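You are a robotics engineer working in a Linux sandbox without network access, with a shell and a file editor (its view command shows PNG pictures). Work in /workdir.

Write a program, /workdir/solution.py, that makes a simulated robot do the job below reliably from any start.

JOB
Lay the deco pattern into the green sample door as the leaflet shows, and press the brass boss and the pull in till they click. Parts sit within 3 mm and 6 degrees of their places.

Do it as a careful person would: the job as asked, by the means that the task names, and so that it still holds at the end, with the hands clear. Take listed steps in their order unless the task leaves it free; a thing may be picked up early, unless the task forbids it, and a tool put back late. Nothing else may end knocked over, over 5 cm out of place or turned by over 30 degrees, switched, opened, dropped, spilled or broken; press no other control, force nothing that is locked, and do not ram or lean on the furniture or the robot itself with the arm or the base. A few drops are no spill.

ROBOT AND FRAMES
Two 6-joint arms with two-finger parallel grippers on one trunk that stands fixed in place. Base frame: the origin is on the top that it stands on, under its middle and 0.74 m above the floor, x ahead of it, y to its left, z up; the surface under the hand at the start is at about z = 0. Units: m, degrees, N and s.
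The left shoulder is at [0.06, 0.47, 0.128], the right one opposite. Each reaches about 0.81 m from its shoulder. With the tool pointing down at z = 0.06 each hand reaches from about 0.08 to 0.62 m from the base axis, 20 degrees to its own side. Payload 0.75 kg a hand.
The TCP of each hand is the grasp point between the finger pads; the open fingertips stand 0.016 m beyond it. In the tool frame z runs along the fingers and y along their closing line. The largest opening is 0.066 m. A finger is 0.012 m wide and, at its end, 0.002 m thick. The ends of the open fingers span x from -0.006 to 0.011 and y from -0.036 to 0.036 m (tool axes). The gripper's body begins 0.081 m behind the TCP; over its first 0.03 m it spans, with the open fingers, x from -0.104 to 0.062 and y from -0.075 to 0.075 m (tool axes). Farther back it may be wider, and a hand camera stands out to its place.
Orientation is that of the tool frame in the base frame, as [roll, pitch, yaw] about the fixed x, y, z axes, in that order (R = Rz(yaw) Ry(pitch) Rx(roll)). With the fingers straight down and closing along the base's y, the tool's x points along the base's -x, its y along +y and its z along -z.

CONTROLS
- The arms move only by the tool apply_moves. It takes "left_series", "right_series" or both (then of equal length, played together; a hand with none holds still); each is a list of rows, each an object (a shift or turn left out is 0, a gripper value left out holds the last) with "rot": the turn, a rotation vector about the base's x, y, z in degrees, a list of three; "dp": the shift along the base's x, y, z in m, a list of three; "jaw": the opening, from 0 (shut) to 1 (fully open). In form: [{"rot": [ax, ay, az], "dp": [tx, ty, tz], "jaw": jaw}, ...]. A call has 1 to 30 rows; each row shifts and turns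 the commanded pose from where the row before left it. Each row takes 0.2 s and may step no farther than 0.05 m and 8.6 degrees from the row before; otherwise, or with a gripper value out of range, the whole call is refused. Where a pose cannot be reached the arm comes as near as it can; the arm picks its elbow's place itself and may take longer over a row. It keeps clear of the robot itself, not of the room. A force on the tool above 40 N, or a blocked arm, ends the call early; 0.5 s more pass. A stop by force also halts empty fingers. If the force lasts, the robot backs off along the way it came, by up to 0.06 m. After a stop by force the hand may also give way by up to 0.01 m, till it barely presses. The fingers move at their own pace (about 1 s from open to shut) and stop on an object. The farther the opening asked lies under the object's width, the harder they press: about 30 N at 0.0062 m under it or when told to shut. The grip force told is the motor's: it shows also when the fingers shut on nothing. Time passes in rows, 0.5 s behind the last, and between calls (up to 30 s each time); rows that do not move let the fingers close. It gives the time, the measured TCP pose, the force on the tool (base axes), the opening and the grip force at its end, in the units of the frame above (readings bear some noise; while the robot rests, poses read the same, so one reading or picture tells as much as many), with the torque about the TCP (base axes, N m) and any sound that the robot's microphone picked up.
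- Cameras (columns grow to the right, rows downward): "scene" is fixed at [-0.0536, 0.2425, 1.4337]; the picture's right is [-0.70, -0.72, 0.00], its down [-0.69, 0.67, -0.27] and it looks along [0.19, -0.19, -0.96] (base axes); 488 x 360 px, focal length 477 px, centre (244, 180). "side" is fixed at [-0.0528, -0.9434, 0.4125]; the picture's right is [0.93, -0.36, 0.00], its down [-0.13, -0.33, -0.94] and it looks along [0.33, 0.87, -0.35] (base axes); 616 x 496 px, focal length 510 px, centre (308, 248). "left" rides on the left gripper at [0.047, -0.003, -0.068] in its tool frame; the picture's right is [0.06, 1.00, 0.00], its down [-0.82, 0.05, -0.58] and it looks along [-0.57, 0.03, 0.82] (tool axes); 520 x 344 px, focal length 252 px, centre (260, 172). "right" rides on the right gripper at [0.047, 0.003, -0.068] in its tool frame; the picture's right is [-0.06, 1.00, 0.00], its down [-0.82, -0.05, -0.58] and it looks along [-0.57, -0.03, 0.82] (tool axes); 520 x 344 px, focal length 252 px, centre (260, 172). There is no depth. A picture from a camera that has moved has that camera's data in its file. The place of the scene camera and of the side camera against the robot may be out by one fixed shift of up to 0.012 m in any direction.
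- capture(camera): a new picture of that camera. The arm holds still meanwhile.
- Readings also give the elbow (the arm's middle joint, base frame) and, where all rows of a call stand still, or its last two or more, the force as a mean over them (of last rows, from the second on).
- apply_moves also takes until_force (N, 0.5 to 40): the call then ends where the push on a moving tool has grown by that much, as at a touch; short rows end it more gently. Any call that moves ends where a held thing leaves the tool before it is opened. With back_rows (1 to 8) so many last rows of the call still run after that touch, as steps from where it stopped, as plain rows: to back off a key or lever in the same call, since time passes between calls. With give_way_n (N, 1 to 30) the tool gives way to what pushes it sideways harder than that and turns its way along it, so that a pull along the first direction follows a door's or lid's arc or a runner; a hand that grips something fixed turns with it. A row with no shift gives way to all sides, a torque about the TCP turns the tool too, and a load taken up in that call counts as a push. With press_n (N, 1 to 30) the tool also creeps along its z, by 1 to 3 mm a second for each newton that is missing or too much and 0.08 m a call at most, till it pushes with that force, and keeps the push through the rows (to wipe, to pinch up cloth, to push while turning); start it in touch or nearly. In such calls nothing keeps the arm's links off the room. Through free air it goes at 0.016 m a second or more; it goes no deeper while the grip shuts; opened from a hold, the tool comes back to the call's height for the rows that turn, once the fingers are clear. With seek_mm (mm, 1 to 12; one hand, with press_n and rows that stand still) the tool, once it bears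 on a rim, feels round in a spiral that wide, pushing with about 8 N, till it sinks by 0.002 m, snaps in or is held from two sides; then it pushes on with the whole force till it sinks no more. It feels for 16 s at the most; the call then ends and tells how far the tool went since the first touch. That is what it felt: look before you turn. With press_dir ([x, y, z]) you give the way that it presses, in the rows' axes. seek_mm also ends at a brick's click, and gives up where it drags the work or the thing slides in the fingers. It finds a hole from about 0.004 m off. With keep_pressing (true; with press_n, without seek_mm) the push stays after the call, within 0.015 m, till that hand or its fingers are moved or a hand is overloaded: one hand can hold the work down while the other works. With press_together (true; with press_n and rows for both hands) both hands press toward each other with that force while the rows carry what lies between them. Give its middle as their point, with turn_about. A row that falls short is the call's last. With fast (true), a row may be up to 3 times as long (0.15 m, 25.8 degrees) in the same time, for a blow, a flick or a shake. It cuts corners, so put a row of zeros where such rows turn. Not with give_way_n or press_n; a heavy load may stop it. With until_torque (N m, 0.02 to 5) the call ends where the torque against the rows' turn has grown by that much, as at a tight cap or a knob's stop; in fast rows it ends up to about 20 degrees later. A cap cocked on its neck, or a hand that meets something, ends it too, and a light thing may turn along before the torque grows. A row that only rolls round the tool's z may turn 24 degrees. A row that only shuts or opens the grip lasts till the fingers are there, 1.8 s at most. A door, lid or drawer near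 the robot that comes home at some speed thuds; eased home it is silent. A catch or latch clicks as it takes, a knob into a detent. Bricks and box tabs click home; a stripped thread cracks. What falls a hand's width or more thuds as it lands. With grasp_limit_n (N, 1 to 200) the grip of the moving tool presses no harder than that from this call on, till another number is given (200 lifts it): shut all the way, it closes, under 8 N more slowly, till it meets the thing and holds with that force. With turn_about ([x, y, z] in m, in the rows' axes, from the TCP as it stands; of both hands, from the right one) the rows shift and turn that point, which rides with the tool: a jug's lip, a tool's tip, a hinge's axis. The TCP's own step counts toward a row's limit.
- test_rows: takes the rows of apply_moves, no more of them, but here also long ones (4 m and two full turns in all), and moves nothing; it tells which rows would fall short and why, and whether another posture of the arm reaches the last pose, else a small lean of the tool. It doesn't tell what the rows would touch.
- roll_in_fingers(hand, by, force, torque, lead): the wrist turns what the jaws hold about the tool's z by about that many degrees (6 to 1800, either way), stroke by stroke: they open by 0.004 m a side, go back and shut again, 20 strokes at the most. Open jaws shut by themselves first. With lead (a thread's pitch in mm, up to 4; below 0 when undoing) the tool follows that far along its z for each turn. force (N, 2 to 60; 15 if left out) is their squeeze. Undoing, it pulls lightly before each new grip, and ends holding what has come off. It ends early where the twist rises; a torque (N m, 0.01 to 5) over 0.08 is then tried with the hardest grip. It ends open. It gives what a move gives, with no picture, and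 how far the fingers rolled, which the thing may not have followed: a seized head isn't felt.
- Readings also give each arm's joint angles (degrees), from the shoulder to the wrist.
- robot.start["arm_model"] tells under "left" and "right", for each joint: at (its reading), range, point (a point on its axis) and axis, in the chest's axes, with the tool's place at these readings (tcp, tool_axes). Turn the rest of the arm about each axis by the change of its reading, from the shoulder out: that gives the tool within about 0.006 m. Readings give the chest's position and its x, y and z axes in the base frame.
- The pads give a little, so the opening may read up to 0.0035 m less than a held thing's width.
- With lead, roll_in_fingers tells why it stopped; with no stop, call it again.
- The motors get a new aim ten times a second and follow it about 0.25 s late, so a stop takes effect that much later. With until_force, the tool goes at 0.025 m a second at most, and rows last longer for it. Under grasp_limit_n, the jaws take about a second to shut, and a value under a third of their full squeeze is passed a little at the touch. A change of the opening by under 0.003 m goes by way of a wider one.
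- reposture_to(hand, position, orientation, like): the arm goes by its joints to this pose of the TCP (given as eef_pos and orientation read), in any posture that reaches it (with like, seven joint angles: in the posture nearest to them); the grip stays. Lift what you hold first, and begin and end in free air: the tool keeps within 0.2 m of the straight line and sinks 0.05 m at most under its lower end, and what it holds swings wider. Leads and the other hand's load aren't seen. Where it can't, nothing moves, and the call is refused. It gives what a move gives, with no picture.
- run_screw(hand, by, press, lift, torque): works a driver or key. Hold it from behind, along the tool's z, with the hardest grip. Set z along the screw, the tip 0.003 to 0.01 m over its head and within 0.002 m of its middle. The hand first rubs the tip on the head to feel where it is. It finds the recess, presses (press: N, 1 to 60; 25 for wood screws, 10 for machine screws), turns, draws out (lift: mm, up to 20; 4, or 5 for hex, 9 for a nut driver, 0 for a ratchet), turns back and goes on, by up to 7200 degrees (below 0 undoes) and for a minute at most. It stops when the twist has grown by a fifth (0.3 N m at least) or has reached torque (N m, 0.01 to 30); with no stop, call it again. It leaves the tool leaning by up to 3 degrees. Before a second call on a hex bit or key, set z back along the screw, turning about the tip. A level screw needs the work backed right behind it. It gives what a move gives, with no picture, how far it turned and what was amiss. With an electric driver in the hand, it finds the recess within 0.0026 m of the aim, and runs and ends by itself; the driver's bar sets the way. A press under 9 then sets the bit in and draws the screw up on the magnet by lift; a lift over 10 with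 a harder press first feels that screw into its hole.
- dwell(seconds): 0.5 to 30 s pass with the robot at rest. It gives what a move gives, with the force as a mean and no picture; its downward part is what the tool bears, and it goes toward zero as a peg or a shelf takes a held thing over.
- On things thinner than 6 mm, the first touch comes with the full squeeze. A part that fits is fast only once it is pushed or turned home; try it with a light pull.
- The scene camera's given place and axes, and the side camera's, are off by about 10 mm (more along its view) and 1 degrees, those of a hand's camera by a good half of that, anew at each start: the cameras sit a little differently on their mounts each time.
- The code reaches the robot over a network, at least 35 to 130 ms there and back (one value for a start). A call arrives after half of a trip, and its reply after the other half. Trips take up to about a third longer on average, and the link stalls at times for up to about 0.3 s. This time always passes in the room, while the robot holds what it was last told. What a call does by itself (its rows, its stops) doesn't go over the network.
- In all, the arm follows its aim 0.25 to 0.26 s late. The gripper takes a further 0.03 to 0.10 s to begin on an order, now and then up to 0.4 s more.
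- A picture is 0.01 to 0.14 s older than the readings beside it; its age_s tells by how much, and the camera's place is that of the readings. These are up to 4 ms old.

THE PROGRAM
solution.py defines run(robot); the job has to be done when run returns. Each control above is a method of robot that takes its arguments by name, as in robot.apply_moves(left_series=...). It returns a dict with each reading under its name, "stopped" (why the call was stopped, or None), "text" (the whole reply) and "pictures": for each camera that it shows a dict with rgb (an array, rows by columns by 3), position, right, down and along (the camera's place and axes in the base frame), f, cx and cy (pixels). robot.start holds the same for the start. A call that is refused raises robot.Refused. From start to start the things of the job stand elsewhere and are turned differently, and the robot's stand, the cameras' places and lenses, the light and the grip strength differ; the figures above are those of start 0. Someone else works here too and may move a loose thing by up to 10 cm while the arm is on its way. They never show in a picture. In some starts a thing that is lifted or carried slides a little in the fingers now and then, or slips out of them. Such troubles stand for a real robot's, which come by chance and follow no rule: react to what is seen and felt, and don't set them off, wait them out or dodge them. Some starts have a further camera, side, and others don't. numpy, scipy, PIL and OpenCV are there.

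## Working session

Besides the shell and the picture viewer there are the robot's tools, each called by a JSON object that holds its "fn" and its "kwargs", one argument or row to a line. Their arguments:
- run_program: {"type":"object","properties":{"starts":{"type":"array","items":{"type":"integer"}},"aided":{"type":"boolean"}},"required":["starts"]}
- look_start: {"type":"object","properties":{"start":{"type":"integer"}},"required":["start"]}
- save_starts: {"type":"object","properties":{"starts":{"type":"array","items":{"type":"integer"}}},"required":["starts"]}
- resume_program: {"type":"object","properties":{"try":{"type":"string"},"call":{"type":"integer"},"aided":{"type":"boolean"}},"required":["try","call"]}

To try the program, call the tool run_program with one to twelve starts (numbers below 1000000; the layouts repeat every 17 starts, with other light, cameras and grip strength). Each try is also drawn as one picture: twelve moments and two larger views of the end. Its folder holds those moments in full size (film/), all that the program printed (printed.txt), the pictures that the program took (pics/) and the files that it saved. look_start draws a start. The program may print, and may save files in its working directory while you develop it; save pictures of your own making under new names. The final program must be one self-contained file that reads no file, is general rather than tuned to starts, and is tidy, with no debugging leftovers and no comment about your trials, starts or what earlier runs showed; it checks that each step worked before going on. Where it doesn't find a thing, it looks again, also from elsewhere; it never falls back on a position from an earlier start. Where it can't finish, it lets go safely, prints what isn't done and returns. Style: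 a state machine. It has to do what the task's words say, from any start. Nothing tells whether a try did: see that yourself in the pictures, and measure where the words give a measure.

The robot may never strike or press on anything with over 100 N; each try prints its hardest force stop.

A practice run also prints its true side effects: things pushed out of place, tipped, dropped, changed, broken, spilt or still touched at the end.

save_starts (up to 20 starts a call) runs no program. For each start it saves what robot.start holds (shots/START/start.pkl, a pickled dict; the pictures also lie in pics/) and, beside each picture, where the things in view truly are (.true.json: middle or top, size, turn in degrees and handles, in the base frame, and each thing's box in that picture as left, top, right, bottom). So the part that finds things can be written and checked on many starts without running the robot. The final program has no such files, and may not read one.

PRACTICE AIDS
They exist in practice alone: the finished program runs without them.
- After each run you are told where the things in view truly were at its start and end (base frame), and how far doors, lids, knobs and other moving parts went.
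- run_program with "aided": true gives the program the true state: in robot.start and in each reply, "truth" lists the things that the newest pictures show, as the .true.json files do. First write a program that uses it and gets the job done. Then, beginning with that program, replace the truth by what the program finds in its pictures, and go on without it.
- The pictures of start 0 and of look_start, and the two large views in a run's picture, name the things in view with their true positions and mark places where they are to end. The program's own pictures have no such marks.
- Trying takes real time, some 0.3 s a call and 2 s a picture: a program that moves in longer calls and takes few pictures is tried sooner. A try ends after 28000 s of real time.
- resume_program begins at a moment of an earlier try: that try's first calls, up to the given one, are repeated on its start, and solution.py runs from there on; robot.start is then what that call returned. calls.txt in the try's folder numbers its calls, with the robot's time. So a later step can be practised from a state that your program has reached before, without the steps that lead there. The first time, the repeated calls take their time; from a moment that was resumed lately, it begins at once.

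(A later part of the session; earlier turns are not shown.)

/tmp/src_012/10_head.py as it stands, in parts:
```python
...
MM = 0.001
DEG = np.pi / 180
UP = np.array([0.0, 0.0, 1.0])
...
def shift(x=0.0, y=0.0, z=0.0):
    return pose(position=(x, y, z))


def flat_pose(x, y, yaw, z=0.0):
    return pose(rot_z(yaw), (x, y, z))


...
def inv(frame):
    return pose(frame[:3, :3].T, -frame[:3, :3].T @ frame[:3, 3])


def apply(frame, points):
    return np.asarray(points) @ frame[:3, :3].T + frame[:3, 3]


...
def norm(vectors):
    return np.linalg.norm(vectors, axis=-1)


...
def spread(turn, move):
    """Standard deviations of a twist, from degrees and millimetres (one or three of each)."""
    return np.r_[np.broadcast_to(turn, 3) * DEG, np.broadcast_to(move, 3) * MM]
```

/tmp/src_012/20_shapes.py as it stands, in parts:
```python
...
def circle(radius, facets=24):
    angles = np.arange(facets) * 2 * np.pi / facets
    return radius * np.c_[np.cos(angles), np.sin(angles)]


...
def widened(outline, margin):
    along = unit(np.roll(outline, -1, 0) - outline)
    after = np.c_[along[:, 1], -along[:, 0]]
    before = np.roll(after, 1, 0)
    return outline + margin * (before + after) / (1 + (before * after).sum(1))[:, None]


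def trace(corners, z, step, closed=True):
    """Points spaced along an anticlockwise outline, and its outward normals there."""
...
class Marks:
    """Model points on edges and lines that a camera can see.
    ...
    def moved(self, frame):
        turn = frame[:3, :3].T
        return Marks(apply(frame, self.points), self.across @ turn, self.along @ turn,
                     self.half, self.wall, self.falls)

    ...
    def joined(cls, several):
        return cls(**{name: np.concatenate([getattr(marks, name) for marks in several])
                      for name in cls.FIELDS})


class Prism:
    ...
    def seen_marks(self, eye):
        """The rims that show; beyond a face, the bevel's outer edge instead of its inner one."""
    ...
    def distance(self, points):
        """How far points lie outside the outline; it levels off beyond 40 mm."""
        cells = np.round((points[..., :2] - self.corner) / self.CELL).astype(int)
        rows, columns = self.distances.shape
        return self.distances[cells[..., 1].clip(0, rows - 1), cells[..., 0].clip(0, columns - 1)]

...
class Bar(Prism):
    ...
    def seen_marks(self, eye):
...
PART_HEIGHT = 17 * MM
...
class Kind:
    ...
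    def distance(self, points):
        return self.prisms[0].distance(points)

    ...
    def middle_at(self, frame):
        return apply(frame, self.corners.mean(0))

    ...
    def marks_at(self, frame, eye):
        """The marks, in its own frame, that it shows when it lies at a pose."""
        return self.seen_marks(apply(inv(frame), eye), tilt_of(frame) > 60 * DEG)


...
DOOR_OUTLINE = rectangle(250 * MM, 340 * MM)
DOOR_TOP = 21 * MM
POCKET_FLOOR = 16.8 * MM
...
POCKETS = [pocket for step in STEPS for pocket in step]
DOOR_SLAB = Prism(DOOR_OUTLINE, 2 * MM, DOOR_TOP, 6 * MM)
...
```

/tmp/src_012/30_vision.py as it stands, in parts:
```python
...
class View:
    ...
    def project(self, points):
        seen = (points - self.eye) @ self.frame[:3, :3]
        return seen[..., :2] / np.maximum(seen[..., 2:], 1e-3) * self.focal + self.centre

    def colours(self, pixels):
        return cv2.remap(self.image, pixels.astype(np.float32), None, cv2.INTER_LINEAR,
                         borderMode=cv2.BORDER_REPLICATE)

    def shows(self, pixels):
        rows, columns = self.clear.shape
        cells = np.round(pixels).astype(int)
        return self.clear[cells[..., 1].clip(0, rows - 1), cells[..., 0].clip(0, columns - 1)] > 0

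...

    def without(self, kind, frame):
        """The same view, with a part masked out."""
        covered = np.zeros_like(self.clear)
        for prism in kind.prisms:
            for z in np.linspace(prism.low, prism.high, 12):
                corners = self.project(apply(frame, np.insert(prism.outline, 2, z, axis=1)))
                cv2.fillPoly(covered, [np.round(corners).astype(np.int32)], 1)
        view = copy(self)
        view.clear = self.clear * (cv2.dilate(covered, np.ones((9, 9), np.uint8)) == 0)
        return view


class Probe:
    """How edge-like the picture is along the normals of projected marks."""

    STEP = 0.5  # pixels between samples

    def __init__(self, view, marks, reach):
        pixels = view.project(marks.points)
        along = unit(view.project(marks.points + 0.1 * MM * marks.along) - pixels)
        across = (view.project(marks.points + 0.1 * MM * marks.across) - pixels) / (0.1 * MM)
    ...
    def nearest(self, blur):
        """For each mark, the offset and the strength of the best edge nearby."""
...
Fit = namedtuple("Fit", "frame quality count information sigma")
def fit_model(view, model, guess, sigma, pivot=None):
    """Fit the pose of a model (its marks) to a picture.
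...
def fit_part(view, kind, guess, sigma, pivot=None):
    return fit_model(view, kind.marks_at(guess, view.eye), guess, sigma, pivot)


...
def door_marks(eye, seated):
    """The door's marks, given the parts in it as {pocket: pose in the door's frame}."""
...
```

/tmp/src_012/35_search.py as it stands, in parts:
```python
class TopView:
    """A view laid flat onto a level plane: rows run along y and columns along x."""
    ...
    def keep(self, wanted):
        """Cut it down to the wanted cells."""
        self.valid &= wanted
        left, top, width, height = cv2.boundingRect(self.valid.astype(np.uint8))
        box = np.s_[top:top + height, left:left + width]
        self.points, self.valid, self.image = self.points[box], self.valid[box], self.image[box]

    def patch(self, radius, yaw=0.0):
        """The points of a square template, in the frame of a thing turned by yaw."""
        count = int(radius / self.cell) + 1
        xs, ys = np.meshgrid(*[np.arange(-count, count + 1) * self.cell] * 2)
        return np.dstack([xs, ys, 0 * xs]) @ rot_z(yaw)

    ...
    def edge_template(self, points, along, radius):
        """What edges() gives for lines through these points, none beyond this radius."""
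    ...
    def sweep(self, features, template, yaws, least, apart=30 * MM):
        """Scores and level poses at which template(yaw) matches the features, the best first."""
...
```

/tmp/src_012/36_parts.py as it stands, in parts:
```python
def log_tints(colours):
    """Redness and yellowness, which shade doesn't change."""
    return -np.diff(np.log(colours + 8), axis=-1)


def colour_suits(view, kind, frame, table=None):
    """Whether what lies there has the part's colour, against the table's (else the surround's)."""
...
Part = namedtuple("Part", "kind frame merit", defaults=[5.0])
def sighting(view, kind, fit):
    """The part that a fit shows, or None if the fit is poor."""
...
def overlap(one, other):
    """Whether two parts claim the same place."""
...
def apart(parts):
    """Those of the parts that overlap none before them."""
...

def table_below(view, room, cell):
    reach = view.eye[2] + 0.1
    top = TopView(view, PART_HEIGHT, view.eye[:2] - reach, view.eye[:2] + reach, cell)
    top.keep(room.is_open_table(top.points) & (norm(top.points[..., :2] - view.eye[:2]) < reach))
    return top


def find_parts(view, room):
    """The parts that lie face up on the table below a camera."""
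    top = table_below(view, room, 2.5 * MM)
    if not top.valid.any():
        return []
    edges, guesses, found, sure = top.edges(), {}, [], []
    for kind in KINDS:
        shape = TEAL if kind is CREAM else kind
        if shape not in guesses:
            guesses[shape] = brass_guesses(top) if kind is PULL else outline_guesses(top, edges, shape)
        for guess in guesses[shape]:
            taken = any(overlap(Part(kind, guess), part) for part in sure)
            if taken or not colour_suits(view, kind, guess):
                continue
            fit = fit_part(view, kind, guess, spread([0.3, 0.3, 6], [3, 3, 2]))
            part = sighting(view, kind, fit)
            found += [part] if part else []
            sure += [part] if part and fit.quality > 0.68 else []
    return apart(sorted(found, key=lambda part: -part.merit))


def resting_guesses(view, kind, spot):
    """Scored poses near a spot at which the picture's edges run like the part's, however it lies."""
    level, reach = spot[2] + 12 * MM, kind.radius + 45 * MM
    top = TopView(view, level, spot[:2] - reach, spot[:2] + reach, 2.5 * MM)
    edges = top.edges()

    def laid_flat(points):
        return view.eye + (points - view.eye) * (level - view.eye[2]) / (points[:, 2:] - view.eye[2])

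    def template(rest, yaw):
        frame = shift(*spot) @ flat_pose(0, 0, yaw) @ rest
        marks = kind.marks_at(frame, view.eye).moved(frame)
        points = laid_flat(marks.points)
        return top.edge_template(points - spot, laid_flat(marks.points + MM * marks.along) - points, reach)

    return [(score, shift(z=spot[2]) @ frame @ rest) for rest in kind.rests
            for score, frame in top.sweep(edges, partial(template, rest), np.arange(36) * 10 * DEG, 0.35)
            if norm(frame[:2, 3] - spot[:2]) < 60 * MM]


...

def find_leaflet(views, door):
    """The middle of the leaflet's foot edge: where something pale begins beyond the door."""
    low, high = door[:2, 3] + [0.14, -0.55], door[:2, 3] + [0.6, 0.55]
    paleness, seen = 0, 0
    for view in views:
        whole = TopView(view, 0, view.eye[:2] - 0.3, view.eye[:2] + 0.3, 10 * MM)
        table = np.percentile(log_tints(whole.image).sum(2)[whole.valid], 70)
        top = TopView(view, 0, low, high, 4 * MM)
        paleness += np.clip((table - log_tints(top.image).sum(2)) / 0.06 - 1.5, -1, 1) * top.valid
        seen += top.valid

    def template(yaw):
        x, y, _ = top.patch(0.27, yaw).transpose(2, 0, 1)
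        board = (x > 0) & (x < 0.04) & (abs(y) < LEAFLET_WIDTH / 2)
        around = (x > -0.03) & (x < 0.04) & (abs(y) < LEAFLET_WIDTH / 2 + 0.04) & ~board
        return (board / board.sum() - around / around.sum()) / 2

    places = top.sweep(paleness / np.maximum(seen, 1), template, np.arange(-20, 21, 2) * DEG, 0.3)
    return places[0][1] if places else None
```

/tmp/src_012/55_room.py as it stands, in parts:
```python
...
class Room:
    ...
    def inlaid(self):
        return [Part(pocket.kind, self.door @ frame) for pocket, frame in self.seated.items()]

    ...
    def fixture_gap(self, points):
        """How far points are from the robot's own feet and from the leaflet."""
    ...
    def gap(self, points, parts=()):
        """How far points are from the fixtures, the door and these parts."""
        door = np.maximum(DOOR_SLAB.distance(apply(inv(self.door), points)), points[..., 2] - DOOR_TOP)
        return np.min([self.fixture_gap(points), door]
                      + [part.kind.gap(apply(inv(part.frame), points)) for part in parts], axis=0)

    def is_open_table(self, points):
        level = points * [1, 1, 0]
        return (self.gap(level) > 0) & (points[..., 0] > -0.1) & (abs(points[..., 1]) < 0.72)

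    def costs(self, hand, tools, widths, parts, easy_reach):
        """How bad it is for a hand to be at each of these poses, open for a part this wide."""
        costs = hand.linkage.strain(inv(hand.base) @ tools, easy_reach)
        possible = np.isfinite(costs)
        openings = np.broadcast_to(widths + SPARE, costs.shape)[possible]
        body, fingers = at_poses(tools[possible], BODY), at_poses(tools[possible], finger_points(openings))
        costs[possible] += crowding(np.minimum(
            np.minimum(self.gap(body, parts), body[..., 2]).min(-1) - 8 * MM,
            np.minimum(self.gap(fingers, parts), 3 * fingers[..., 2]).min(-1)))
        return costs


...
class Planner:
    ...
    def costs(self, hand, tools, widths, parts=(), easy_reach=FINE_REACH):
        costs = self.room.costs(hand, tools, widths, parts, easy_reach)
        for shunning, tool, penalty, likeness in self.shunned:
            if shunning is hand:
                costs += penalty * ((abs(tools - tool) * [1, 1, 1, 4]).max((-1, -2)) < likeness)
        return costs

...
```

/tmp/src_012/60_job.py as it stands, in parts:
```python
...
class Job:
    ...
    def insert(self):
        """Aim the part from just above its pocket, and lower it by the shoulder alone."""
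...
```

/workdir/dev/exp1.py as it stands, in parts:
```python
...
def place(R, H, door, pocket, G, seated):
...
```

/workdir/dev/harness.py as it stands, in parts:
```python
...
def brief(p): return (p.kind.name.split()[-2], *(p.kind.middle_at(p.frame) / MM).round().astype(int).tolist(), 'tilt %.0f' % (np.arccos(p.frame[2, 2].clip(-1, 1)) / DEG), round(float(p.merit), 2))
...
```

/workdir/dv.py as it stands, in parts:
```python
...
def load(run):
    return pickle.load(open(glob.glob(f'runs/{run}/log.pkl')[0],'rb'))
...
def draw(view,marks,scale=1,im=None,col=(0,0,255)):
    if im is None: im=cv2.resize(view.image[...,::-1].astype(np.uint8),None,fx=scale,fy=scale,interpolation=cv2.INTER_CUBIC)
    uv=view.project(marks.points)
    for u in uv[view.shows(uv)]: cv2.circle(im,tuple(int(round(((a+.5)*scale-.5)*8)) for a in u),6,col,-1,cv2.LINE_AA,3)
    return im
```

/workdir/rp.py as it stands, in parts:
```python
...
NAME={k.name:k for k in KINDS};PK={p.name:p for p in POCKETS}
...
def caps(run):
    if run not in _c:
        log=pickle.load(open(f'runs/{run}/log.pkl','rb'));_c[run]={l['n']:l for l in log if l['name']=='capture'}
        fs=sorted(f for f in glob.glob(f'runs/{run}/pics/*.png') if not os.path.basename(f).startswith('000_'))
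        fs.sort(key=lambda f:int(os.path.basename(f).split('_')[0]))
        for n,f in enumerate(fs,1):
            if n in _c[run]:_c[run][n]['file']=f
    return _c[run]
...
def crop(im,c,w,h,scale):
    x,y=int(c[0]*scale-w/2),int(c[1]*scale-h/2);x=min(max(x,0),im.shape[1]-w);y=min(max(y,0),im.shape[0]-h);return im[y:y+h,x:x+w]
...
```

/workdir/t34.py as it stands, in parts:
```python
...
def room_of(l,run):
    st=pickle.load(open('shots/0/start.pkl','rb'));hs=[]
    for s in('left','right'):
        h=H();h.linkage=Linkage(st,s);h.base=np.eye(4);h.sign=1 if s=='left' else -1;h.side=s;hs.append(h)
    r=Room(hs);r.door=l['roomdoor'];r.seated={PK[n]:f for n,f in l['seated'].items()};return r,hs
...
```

View /workdir/v/a.png

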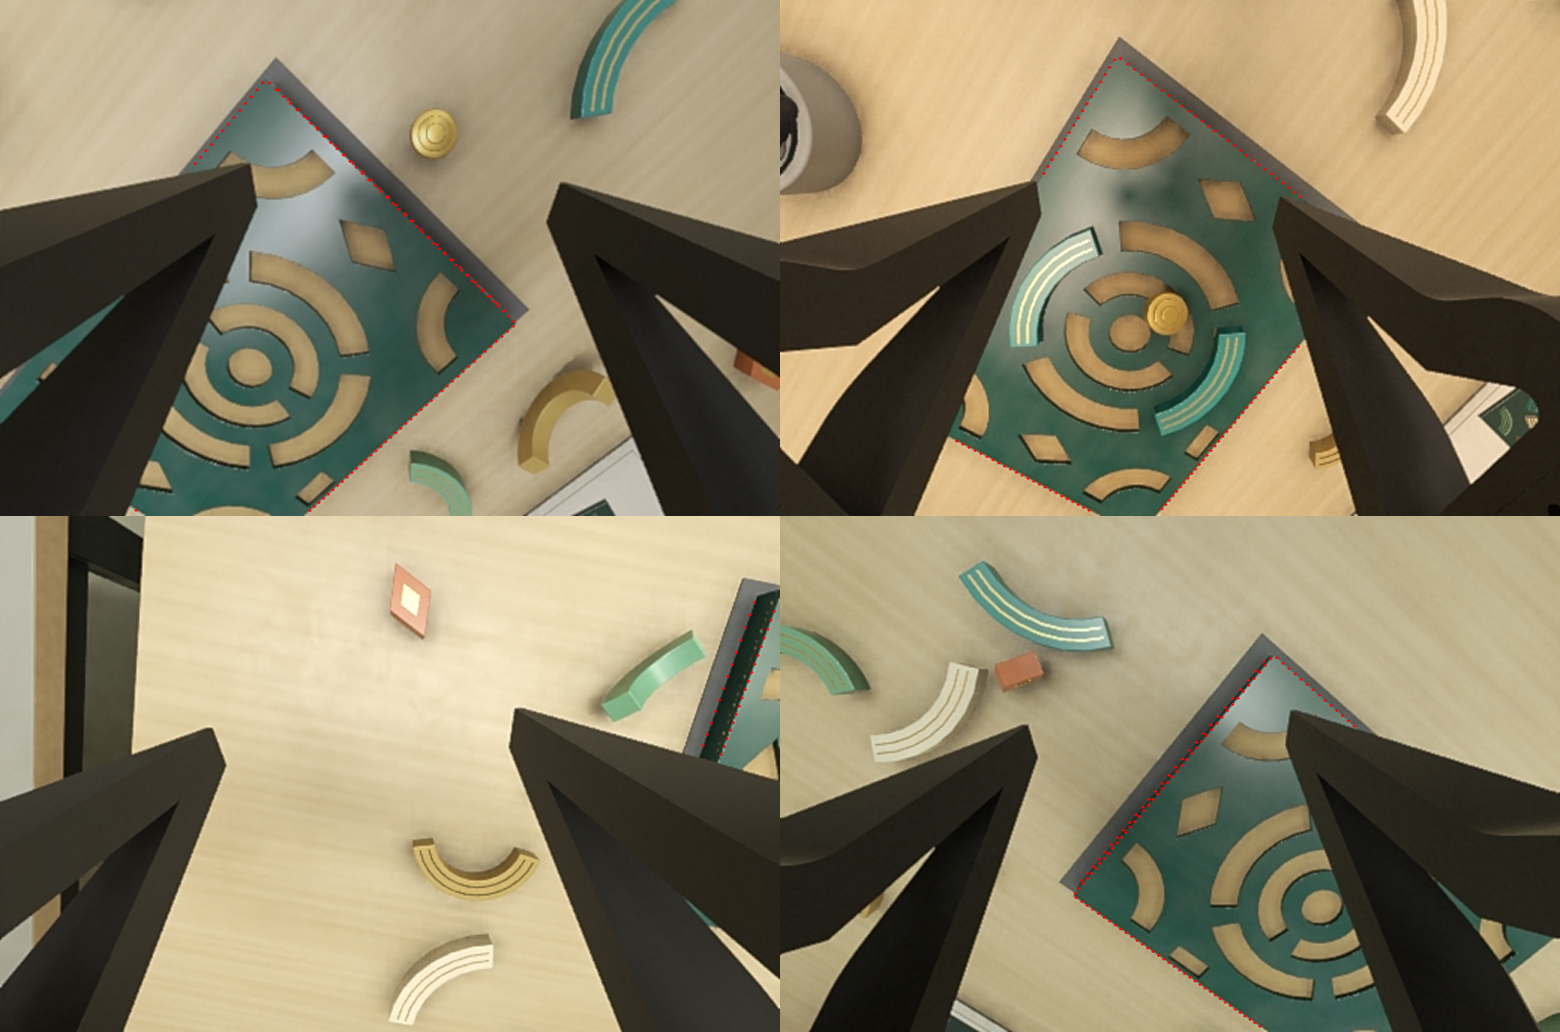

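```bash
cd /workdir && python - <<'E'
import re
p='src/30_vision.py';s=open(p).read()
old=s[s.index('    def without(self, kind, frame):'):s.index('class Probe:')]
new='''    def masked(self, shapes, margin):
        """The same view without these polygons or lines, nor what lies within some pixels of them."""
        covered = np.zeros_like(self.clear)
        for shape in shapes:
            cv2.fillPoly(covered, [np.round(self.project(shape)).astype(np.int32)], 1)
        view = copy(self)
        view.clear = self.clear * (cv2.dilate(covered, np.ones([2 * margin + 1] * 2, np.uint8)) == 0)
        return view

    def without(self, kind, frame):
        return self.masked([apply(frame, np.insert(prism.outline, 2, z, axis=1)) for prism in kind.prisms
                            for z in np.linspace(prism.low, prism.high, 12)], 4)


'''
s=s.replace(old,new);open(p,'w').write(s)

p='src/36_parts.py';s=open(p).read()
old=s[s.index('def resting_guesses'):s.index('def find_leaflet')]
new='''def without_door(view, room):
    """The view set right by the door, with the edges of the door and of its parts masked out."""
    view, eye = copy(view), apply(inv(room.door), view.eye)
    marks = door_marks(eye, room.seated)
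    fit = fit_model(view, marks, room.door, spread(1, 4), shift(*view.eye))
    if fit.quality > 0.6 and fit.count > 150:
        view.frame = room.door @ inv(fit.frame) @ view.frame
    marks = Marks.joined(
        [marks, DOOR_SLAB.seen_marks(eye), Marks(*trace(widened(DOOR_OUTLINE, 10 * MM), 2 * MM, 6 * MM))]
        + [pocket.floor.moved(shift(z=DOOR_TOP - POCKET_FLOOR)) for pocket in POCKETS]).moved(room.door)
    marks = marks[view.shows(view.project(marks.points))]
    return view.masked(marks.points[:, None] + marks.along[:, None] * [[2.5 * MM], [-2.5 * MM]], 2)


def resting_guesses(view, room, kind, spot):
    """Scored poses near a spot at which the picture's edges run like the part's, however it lies."""
    def on_level(base):
        centre, reach = view.eye + (spot - view.eye) * (base + 12 * MM - view.eye[2]) / (spot[2] - view.eye[2]), kind.radius + 40 * MM
        top = TopView(view, centre[2], centre[:2] - reach, centre[:2] + reach, 2 * MM)

        def laid_flat(points):
            return view.eye + (points - view.eye) * (centre[2] - view.eye[2]) / (points[:, 2:] - view.eye[2])

        def template(rest, yaw):
            frame = flat_pose(*centre[:2], yaw, base) @ rest
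            marks = kind.marks_at(frame, view.eye).moved(frame)
            points = laid_flat(marks.points)
            return top.edge_template(points - centre, laid_flat(marks.points + MM * marks.along) - points,
                                     kind.radius + 15 * MM)

        edges = top.edges()
        return [(score, shift(z=base) @ frame @ rest) for rest in kind.rests
                for score, frame in top.sweep(edges, partial(template, rest), np.arange(36) * 10 * DEG, 0.25)[:2]]

    off_door = DOOR_SLAB.distance(apply(inv(room.door), spot))
    return (on_level(0) if off_door > -25 * MM else []) + (on_level(DOOR_TOP) if off_door < 25 * MM else [])


def find_fallen(view, room, kind, spots=None):
    """The parts of one kind below a camera that lie in any way, on the table or on the door."""
    plain = without_door(view, room)
    view = copy(view)
    view.frame = plain.frame
    top = below(plain, 2.5 * MM, lambda points: room.is_table(points))
    if not top.valid.any():
        return []
    table = top.image[top.valid & room.is_open_table(top.points)]
    if spots is None:
        disc = norm(top.patch(kind.radius)) < kind.radius
        spots = [place[:3, 3] + PART_HEIGHT * UP for _, place in top.sweep(
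            norm(top.edges()) ** 2, lambda _: disc / disc.sum(), [0], 0.05, 60 * MM)[:10]]
    guesses = [guess for spot in spots for guess in resting_guesses(plain, room, kind, spot)]

    def is_free(frame):
        taken = any(overlap(Part(kind, frame), part) for part in room.inlaid() if part.kind is kind)
        return not taken and room.gap(apply(frame, kind.corners)).min() > -12 * MM

    frames = (frame for _, frame in sorted(guesses, key=lambda guess: -guess[0]))
    fits = [fit_part(view, kind, frame, spread([8, 8, 5], [3, 3, 6]), shift(*kind.middle_at(frame)))
            for frame in islice((frame for frame in frames
                                 if is_free(frame) and colour_suits(view, kind, frame, table)), 25)]
    return fits, plain, view, guesses, spots


'''
s=s.replace(old,new)
old=s[s.index('def table_below'):s.index('def find_parts')]
new='''def below(view, cell, is_wanted):
    """The wanted part of what lies below a camera, laid flat at the height of the parts."""
    reach = view.eye[2] + 0.1
    top = TopView(view, PART_HEIGHT, view.eye[:2] - reach, view.eye[:2] + reach, cell)
    top.keep(is_wanted(top.points) & (norm(top.points[..., :2] - view.eye[:2]) < reach))
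    return top


'''
s=s.replace(old,new).replace('top = table_below(view, room, 2.5 * MM)','top = below(view, 2.5 * MM, room.is_open_table)')
open(p,'w').write(s)
p='src/55_room.py';s=open(p).read()
old=s[s.index('    def is_open_table'):s.index('    def costs(self, hand, tools, widths, parts, easy_reach)')]
new='''    def is_table(self, points):
        free = self.fixture_gap(points * [1, 1, 0]) > 0
        return free & (points[..., 0] > -0.1) & (abs(points[..., 1]) < 0.72)

    def is_open_table(self, points):
        return self.is_table(points) & (self.gap(points * [1, 1, 0]) > 0)

'''
s=s.replace(old,new);open(p,'w').write(s)
E
./build.sh; cat > t36.py <<'E'
from t34 import *
import sys,lib
from multiprocessing import Pool
def cases():
    out=[]
    for run in('012_start12','012_start13','012_start14','012_start15','011_start5','011_start7'):
        C=caps(run);ns=[n for n,l in C.items() if l['state']=='look_around' and 'roomdoor' in l]
        out+=[(run,n) for n in (ns[:9] if run[:3]=='011' else ns)]
    return out
def tone(run,n):
    v,l=view(run,n);room,hs=room_of(l,run);k=NAME[l['plan']['kind']]
    T=[t for t in l['r']['truth'] if t['name']==k.name and not any(norm(k.middle_at(p.frame)-t['centre'])<.012 for p in room.inlaid())]
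    return v,l,room,k,T
def work(a):
    run,n=a;v,l,room,k,T=tone(run,n);t=time.time()
    lib_cs=lib.colour_suits
    r=find_fallen(v,room,k)
    if not r: return a,None
    fits,plain,v2,guesses,spots=r
    return a,dict(fits=[tuple(f) for f in fits],frame=plain.frame,guesses=guesses,spots=spots,t=time.time()-t)
if __name__=='__main__':
    cs=cases();print(len(cs))
    with Pool(2) as p: R=dict(p.map(work,cs,1))
    pickle.dump(R,open('/tmp/t36.pkl','wb'))
E
time python t36.py
```

```text
123
real	3m41.079s
user	7m16.508s
sys	0m0.722s
```

```bash
cd /workdir && cat > t37.py <<'E'
from t36 import *
R=pickle.load(open('/tmp/t36.pkl','rb'))
def support(view,kind,frame):
    m=kind.marks_at(frame,view.eye).moved(frame);m=m[view.shows(view.project(m.points))]
    if len(m)<3:return 0,0
    return Probe(view,m,2).nearest(1.0)[1].mean(),len(m)
rows=[]
for (run,n),d in R.items():
    if not d: continue
    v,l,room,k,T=tone(run,n);plain=without_door(v,room);v.frame=plain.frame
    fits=sorted([Fit(*f) for f in d['fits']],key=evidence,reverse=True)
    def vis(t):
        P=np.array(t['centre'])+np.insert(circle(k.radius*.6,8),2,0,axis=1);return v.shows(v.project(P)).mean()
    odd=[t for t in T if (t['tilt']>3 or t['centre'][2]>.02) and vis(t)>.7 and norm(np.array(t['centre'])[:2]-v.eye[:2])<v.eye[2]]
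    S=[]
    for f in fits:
        p=sighting(v,k,f)
        if not p:continue
        q,c=support(plain,k,f.frame)
        tr=[t for t in T if norm(k.middle_at(f.frame)-t['centre'])<.02]
        tilt=np.arccos(f.frame[2,2].clip(-1,1))/DEG
        lab='F' if not tr else 'T' if abs(tilt-tr[0]['tilt'])<17 else 't'
        S.append((p,lab,f.quality,f.count,q,c,tr[0] if tr else None))
    kept=apart([s[0] for s in S]);S=[s for s in S if any(s[0] is p for p in kept)]
    miss=[(t['centre'],t['tilt'],min([round(norm(s[:2]-t['centre'][:2])*1000) for s in d['spots']],default=-1)) for t in odd if not any(s[6] is t for s in S)]
    S=[s for s in S if s[1]!='T' or any(s[6] is t for t in odd)]
    if S or miss: print(run[-7:],n,k.name.split()[-2],' '.join('%s(%.2f/%d %.2f/%.2f%s)'%(s[1],s[2],s[3],s[4],s[5]/s[3],' %s~%s'%(brief(s[0])[4][5:],s[6]['tilt']) if s[1]=='t' else '') for s in S),'MISS %s'%miss if miss else '')
print(np.mean([d['t'] for d in R.values() if d]))
E
python t37.py
```

```text
start12 43 half T(0.85/255 0.88/0.82) T(0.85/255 0.86/0.81) F(0.54/160 0.50/0.64) 
start12 45 half F(0.53/172 0.52/0.89) 
start12 53 half F(0.54/120 0.57/1.02) MISS [([0.509, 0.152, 0.022], 90, 33)]
start12 54 half T(0.65/300 0.65/0.99) 
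start12 71 half T(0.69/289 0.68/1.04) 
start12 97 orange T(0.75/146 0.83/0.33) 
start12 98 orange F(0.53/86 0.53/1.00) F(0.51/61 0.52/1.00) 
start12 99 orange T(0.85/91 0.86/0.21) F(0.57/110 0.19/0.24) 
start12 103 orange T(0.83/86 0.85/0.87) F(0.59/91 0.10/0.15) 
start12 104 orange T(0.82/75 0.82/1.00) 
start12 105 orange F(0.71/93 0.00/0.00) F(0.51/107 0.51/1.00) 
start12 106 orange F(0.79/146 0.86/0.43) MISS [([0.37, -0.173, 0.016], 86, 57)]
start12 108 orange F(0.79/110 0.54/0.04) 
start12 130 green F(0.75/96 0.76/1.03) F(0.59/174 0.58/1.01) F(0.56/185 0.96/0.32) F(0.55/166 0.53/1.01) F(0.62/93 0.62/1.02) t(0.52/158 0.59/0.52 99~0) 
start12 131 green t(0.78/92 0.76/0.96 174~0) F(0.56/188 0.41/0.07) F(0.75/56 0.65/0.52) F(0.55/133 0.47/0.47) F(0.55/96 0.51/0.34) 
start12 132 green F(0.58/176 0.58/0.98) t(0.53/116 0.52/1.00 96~0) 
start12 146 green F(0.57/176 0.57/0.99) F(0.53/175 0.52/1.00) F(0.52/100 0.48/0.99) 
start12 147 green F(0.60/179 0.60/0.96) F(0.56/176 0.56/1.00) F(0.63/101 0.56/1.02) 
start12 148 green F(0.60/151 0.60/0.93) F(0.56/162 0.57/0.99) 
start12 170 brass T(0.73/153 0.73/0.71) F(0.68/84 0.62/0.12) 
start12 172 brass T(0.73/152 0.75/0.69) F(0.58/153 0.50/0.45) 
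start13 43 green T(0.90/100 0.86/0.70) F(0.71/153 0.71/1.00) 
start13 44 green F(0.66/210 0.66/1.00) 
start13 45 green F(0.72/159 0.71/1.10) t(0.69/168 0.68/0.25 99~180) F(0.58/196 0.57/0.98) 
start13 49 green T(0.72/210 0.72/1.00) F(0.79/167 0.74/0.54) F(0.60/175 0.60/1.00) F(0.59/177 0.60/0.99) 
start13 50 green F(0.73/192 0.63/0.60) F(0.63/175 0.63/1.01) F(0.61/176 0.58/0.99) 
start13 51 green T(0.89/134 0.89/1.00) F(0.68/134 0.67/1.01) 
start13 184 tab F(0.70/126 0.69/1.01) F(0.55/156 0.54/0.98) MISS [([0.336, -0.265, 0.005], 100, 3)]
start13 185 tab F(0.69/173 0.68/0.88) F(0.68/155 0.69/0.99) F(0.51/119 0.50/1.00) 
start13 186 tab F(0.73/121 0.75/1.01) F(0.56/141 0.55/0.99) MISS [([0.336, -0.265, 0.005], 100, 3)]
start13 188 tab F(0.66/178 0.61/0.92) F(0.72/115 0.72/1.08) F(0.68/116 0.66/1.20) F(0.59/151 0.58/0.96) F(0.51/167 0.50/0.98) 
start13 189 tab F(0.72/176 0.71/0.97) F(0.77/147 0.77/0.99) F(0.67/160 0.65/1.02) F(0.74/125 0.75/0.99) F(0.55/153 0.55/1.00) 
start13 190 tab F(0.56/125 0.57/0.92) 
start13 194 teal t(0.60/281 0.60/0.98 78~0) F(0.61/104 0.55/1.18) 
start13 195 teal F(0.63/177 0.64/0.85) 
start13 196 teal F(0.85/160 0.85/0.86) t(0.75/113 0.76/0.90 175~0) 
start13 198 tab F(0.68/173 0.65/0.84) F(0.73/127 0.73/1.01) F(0.67/155 0.67/0.88) MISS [([0.336, -0.265, 0.005], 100, 2)]
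start13 199 tab F(0.68/155 0.68/0.98) F(0.65/127 0.65/0.98) 
start13 200 tab F(0.67/106 0.68/0.94) F(0.53/136 0.52/0.97) MISS [([0.336, -0.265, 0.005], 100, 5)]
start13 204 teal F(0.59/163 0.59/0.95) 
start13 205 teal F(0.63/177 0.66/0.89) t(0.56/135 0.53/0.64 108~180) 
start13 206 teal T(0.89/133 0.88/1.01) 
start13 208 tab F(0.72/127 0.71/1.01) F(0.63/173 0.59/0.89) F(0.66/139 0.68/0.99) MISS [([0.336, -0.265, 0.005], 100, 2)]
start13 209 tab F(0.70/155 0.69/0.99) F(0.67/127 0.67/0.99) F(0.51/125 0.50/1.00) 
start13 210 tab F(0.75/105 0.75/1.09) F(0.54/146 0.54/1.02) MISS [([0.336, -0.265, 0.005], 100, 4)]
start13 212 tab F(0.72/146 0.71/0.97) 
start13 214 tab F(0.65/99 0.65/0.99) F(0.57/127 0.59/1.00) F(0.58/111 0.60/0.99) 
start14 43 orange T(0.82/110 0.83/1.00) 
start14 44 orange T(0.87/68 0.86/1.00) F(0.65/122 0.67/1.00) F(0.65/110 0.65/1.00) 
start14 45 orange T(0.82/110 0.82/1.00) 
start14 49 orange T(0.75/122 0.78/0.61) 
start14 50 orange F(0.66/107 0.56/0.50) F(0.60/90 0.57/1.11) F(0.57/79 0.59/1.00) 
start14 51 orange T(0.78/122 0.81/0.54) 
start14 80 cream T(0.82/177 0.82/0.93) F(0.52/260 0.05/0.19) 
start14 81 cream T(0.85/157 0.86/0.96) F(0.79/149 0.72/0.57) F(0.60/260 0.41/0.33) F(0.64/156 0.06/0.36) F(0.51/104 0.51/1.11) 
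start14 82 cream F(0.59/260 0.22/0.60) F(0.56/140 0.58/0.67) 
start14 85 cream F(0.60/116 0.69/0.53) 
start14 86 cream F(0.57/268 0.56/0.61) F(0.53/239 0.35/0.28) F(0.58/107 0.58/1.04) 
start14 87 cream F(0.61/260 0.37/0.60) 
start14 91 cream T(0.90/140 0.80/0.83) F(0.61/154 0.61/1.00) 
start14 92 cream F(0.53/115 0.54/1.13) MISS [([0.216, 0.174, 0.009], 180, 14)]
start14 93 cream F(0.82/156 0.95/0.64) T(0.84/137 0.78/0.97) F(0.61/156 0.61/1.00) 
start14 133 brass T(0.77/108 0.70/0.56) F(0.66/98 0.67/0.98) t(0.56/71 0.45/0.80 139~90) 
start14 134 brass F(0.52/106 0.52/1.10) F(0.56/78 0.53/0.92) 
start14 135 brass F(0.70/87 0.28/0.15) F(0.56/117 0.31/0.34) t(0.62/68 0.59/0.71 153~90) 
start14 139 brass t(0.72/70 0.67/0.63 174~124) F(0.66/70 0.65/0.60) F(0.56/97 0.39/0.24) 
start14 141 brass F(0.69/81 0.34/0.07) t(0.58/71 0.57/0.59 171~124) 
start14 178 brass F(0.72/96 0.86/0.25) T(0.72/70 0.71/1.00) 
start14 179 brass F(0.66/68 0.66/1.01) t(0.63/57 0.63/0.89 157~180) 
start14 180 brass T(0.71/64 0.71/1.00) F(0.66/57 0.65/1.00) 
start14 202 tab T(0.74/158 0.73/1.00) 
start14 203 tab F(0.68/172 0.63/0.98) F(0.65/171 0.62/1.01) F(0.69/118 0.71/0.97) 
start14 204 tab F(0.71/109 0.70/0.99) F(0.55/166 0.46/0.22) 
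start15 43 teal T(0.88/221 0.87/0.51) 
start15 44 teal T(0.92/161 0.93/0.45) F(0.64/244 0.65/0.96) 
start15 45 teal T(0.89/174 0.88/0.45) 
start15 49 teal T(0.93/247 0.93/0.64) 
start15 51 teal T(0.89/244 0.91/0.61) 
start15 67 teal F(0.60/105 0.64/1.03) 
start15 68 teal F(0.79/140 0.80/0.99) 
start15 69 teal F(0.62/243 0.63/0.98) 
start15 81 brass t(0.69/151 0.72/0.39 91~20) F(0.57/115 0.20/0.23) 
start15 82 brass F(0.70/114 0.62/1.04) F(0.65/96 0.65/1.04) F(0.52/154 0.52/0.99) 
start15 83 brass F(0.60/89 0.11/0.25) 
start15 88 half F(0.53/133 0.53/1.01) 
start15 93 half T(0.88/256 0.90/0.54) 
start15 385 half T(0.88/247 0.90/0.44) F(0.71/161 0.71/0.34) 
start15 387 half F(0.66/260 0.66/0.24) 
_start5 175 green T(0.84/175 0.85/0.37) 
_start5 177 green T(0.89/165 0.88/0.45) F(0.65/192 0.50/0.60) 
_start5 181 green T(0.85/100 0.75/0.93) 
_start5 182 green T(0.79/96 0.78/1.04) 
_start5 183 green T(0.85/100 0.84/0.98) F(0.65/80 0.63/0.62) 
_start7 51 half T(0.86/121 0.86/0.98) F(0.56/166 0.55/1.00) 
_start7 52 half T(0.85/145 0.86/1.01) 
_start7 55 half T(0.82/148 0.82/0.98) 
_start7 56 half T(0.81/146 0.81/1.00) 
_start7 57 half T(0.86/133 0.86/0.98) 
_start7 59 half T(0.83/148 0.83/0.98) 
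_start7 60 half T(0.84/146 0.84/1.00) 
_start7 61 half T(0.85/135 0.85/0.98) 
3.5583605708145516
```

```bash
cd /workdir && cat > t37.py <<'E'
from t36 import *
R=pickle.load(open('/tmp/t36.pkl','rb'))
def support(view,kind,frame):
    m=kind.marks_at(frame,view.eye).moved(frame);m=m[view.shows(view.project(m.points))]
    if len(m)<3:return 0,0
    return Probe(view,m,2).nearest(1.0)[1].mean(),len(m)
ims=[]
for (run,n),d in R.items():
    if not d: continue
    v,l,room,k,T=tone(run,n);plain=without_door(v,room);v.frame=plain.frame
    fits=sorted([Fit(*f) for f in d['fits']],key=evidence,reverse=True)
    S=[(sighting(v,k,f),f) for f in fits];S=[s for s in S if s[0]]
    kept=apart([s[0] for s in S]);S=[s for s in S if any(s[0] is p for p in kept)]
    for p,f in S:
        q,c=support(plain,k,f.frame)
        tr=[t for t in T if norm(k.middle_at(f.frame)-t['centre'])<.02]
        if not tr and f.quality>.66 and q>.6 and c>.3*f.count:
            im=draw(v,k.marks_at(f.frame,v.eye).moved(f.frame),1.5);im=crop(im,v.project(k.middle_at(f.frame)),190,150,1.5).copy()
            cv2.putText(im,'%s %d %s %.2f'%(run[-2:],n,k.name.split()[-2],f.quality),(2,12),0,.42,(255,0,0),1);ims.append(im)
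print(len(ims));ims=ims[:42]
while len(ims)%7:ims.append(0*ims[0])
cv2.imwrite('v/a.png',np.vstack([np.hstack(ims[i:i+7]) for i in range(0,len(ims),7)]))
E
python t37.py
```

```text
41
```

View /workdir/v/a.png

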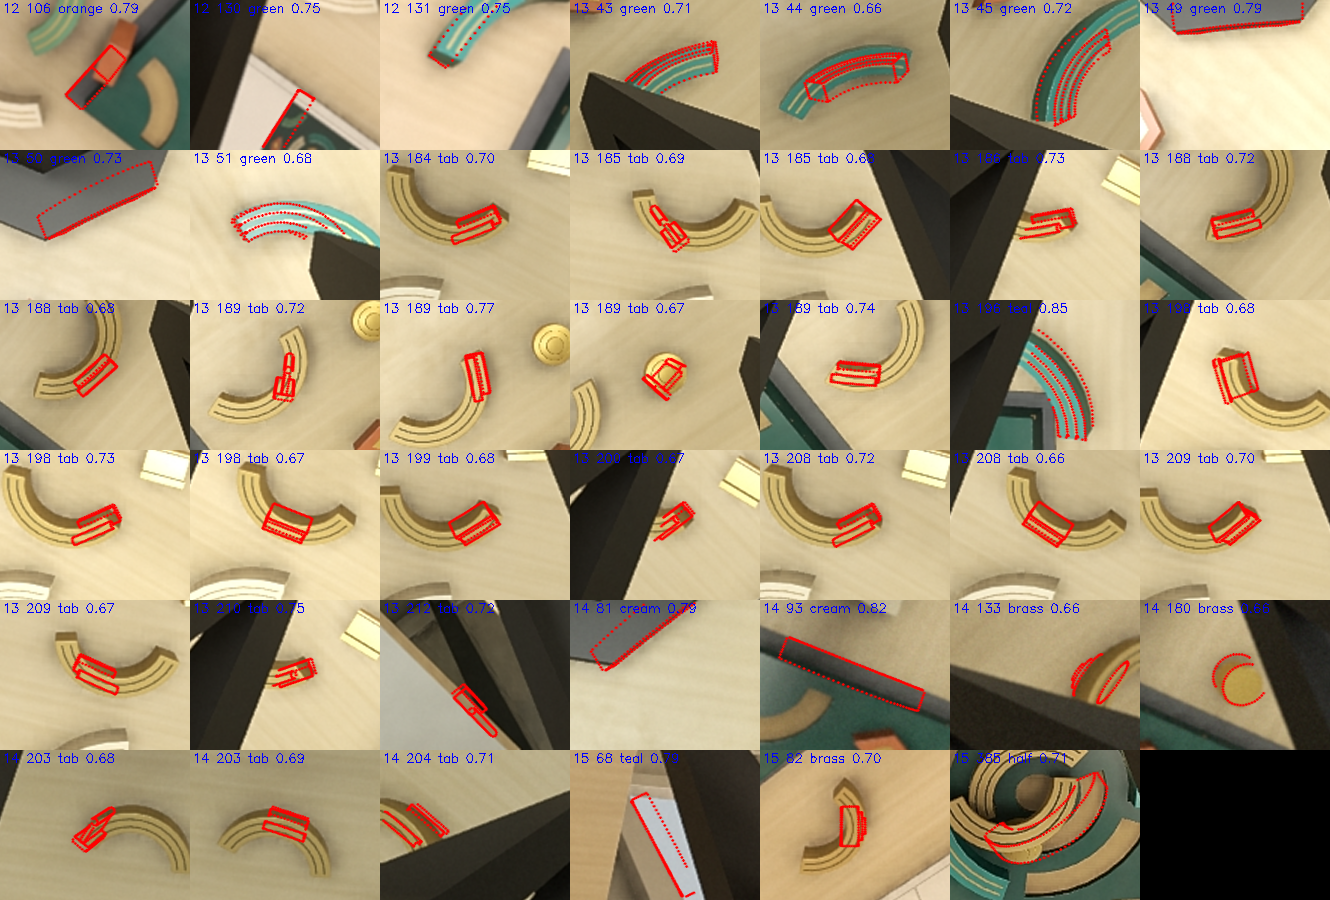

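```bash
cd /workdir && cat > t38.py <<'E'
from t36 import *
for run,ns in (('012_start13',(184,186,198,200)),('012_start14',(202,203,204))):
  for n in ns:
    v,l,room,k,T=tone(run,n)
    for t in T:
        P=np.array(t['centre'])+np.c_[np.random.uniform(-.008,.008,(200,2)),np.zeros(200)];px=v.project(P);ok=v.shows(px)
        if ok.mean()<.5: continue
        c=v.colours(px[None])[0][ok];top=below(v,5*MM,room.is_open_table);tb=top.image[top.valid]
        print(run,n,np.percentile(c,[20,50,80],0).round().tolist(),np.median(tb,0),np.median(log_tints(c),0)-np.median(log_tints(tb),0))
E
python t38.py
```

```text
012_start13 184 [[239.0, 232.0, 182.0], [255.0, 255.0, 210.0], [255.0, 255.0, 219.0]] [209.71 193.34 153.96] [-0.08 -0.03]
012_start13 186 [[241.0, 230.0, 166.0], [255.0, 255.0, 191.0], [255.0, 255.0, 202.0]] [229.55 212.17 169.91] [-0.07  0.07]
012_start13 198 [[250.0, 248.0, 210.0], [255.0, 255.0, 247.0], [255.0, 255.0, 252.0]] [242.99 224.49 179.71] [-0.08 -0.18]
012_start13 200 [[250.0, 244.0, 189.0], [255.0, 255.0, 197.0], [255.0, 255.0, 202.0]] [218.76 202.45 162.85] [-0.07  0.04]
012_start14 202 [[170.0, 146.0, 74.0], [174.0, 151.0, 78.0], [179.0, 156.0, 80.0]] [184.3  171.68 132.41] [0.07 0.38]
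012_start14 203 [[203.0, 182.0, 100.0], [208.0, 188.0, 104.0], [215.0, 195.0, 110.0]] [180.86 168.58 130.82] [0.04 0.32]
```

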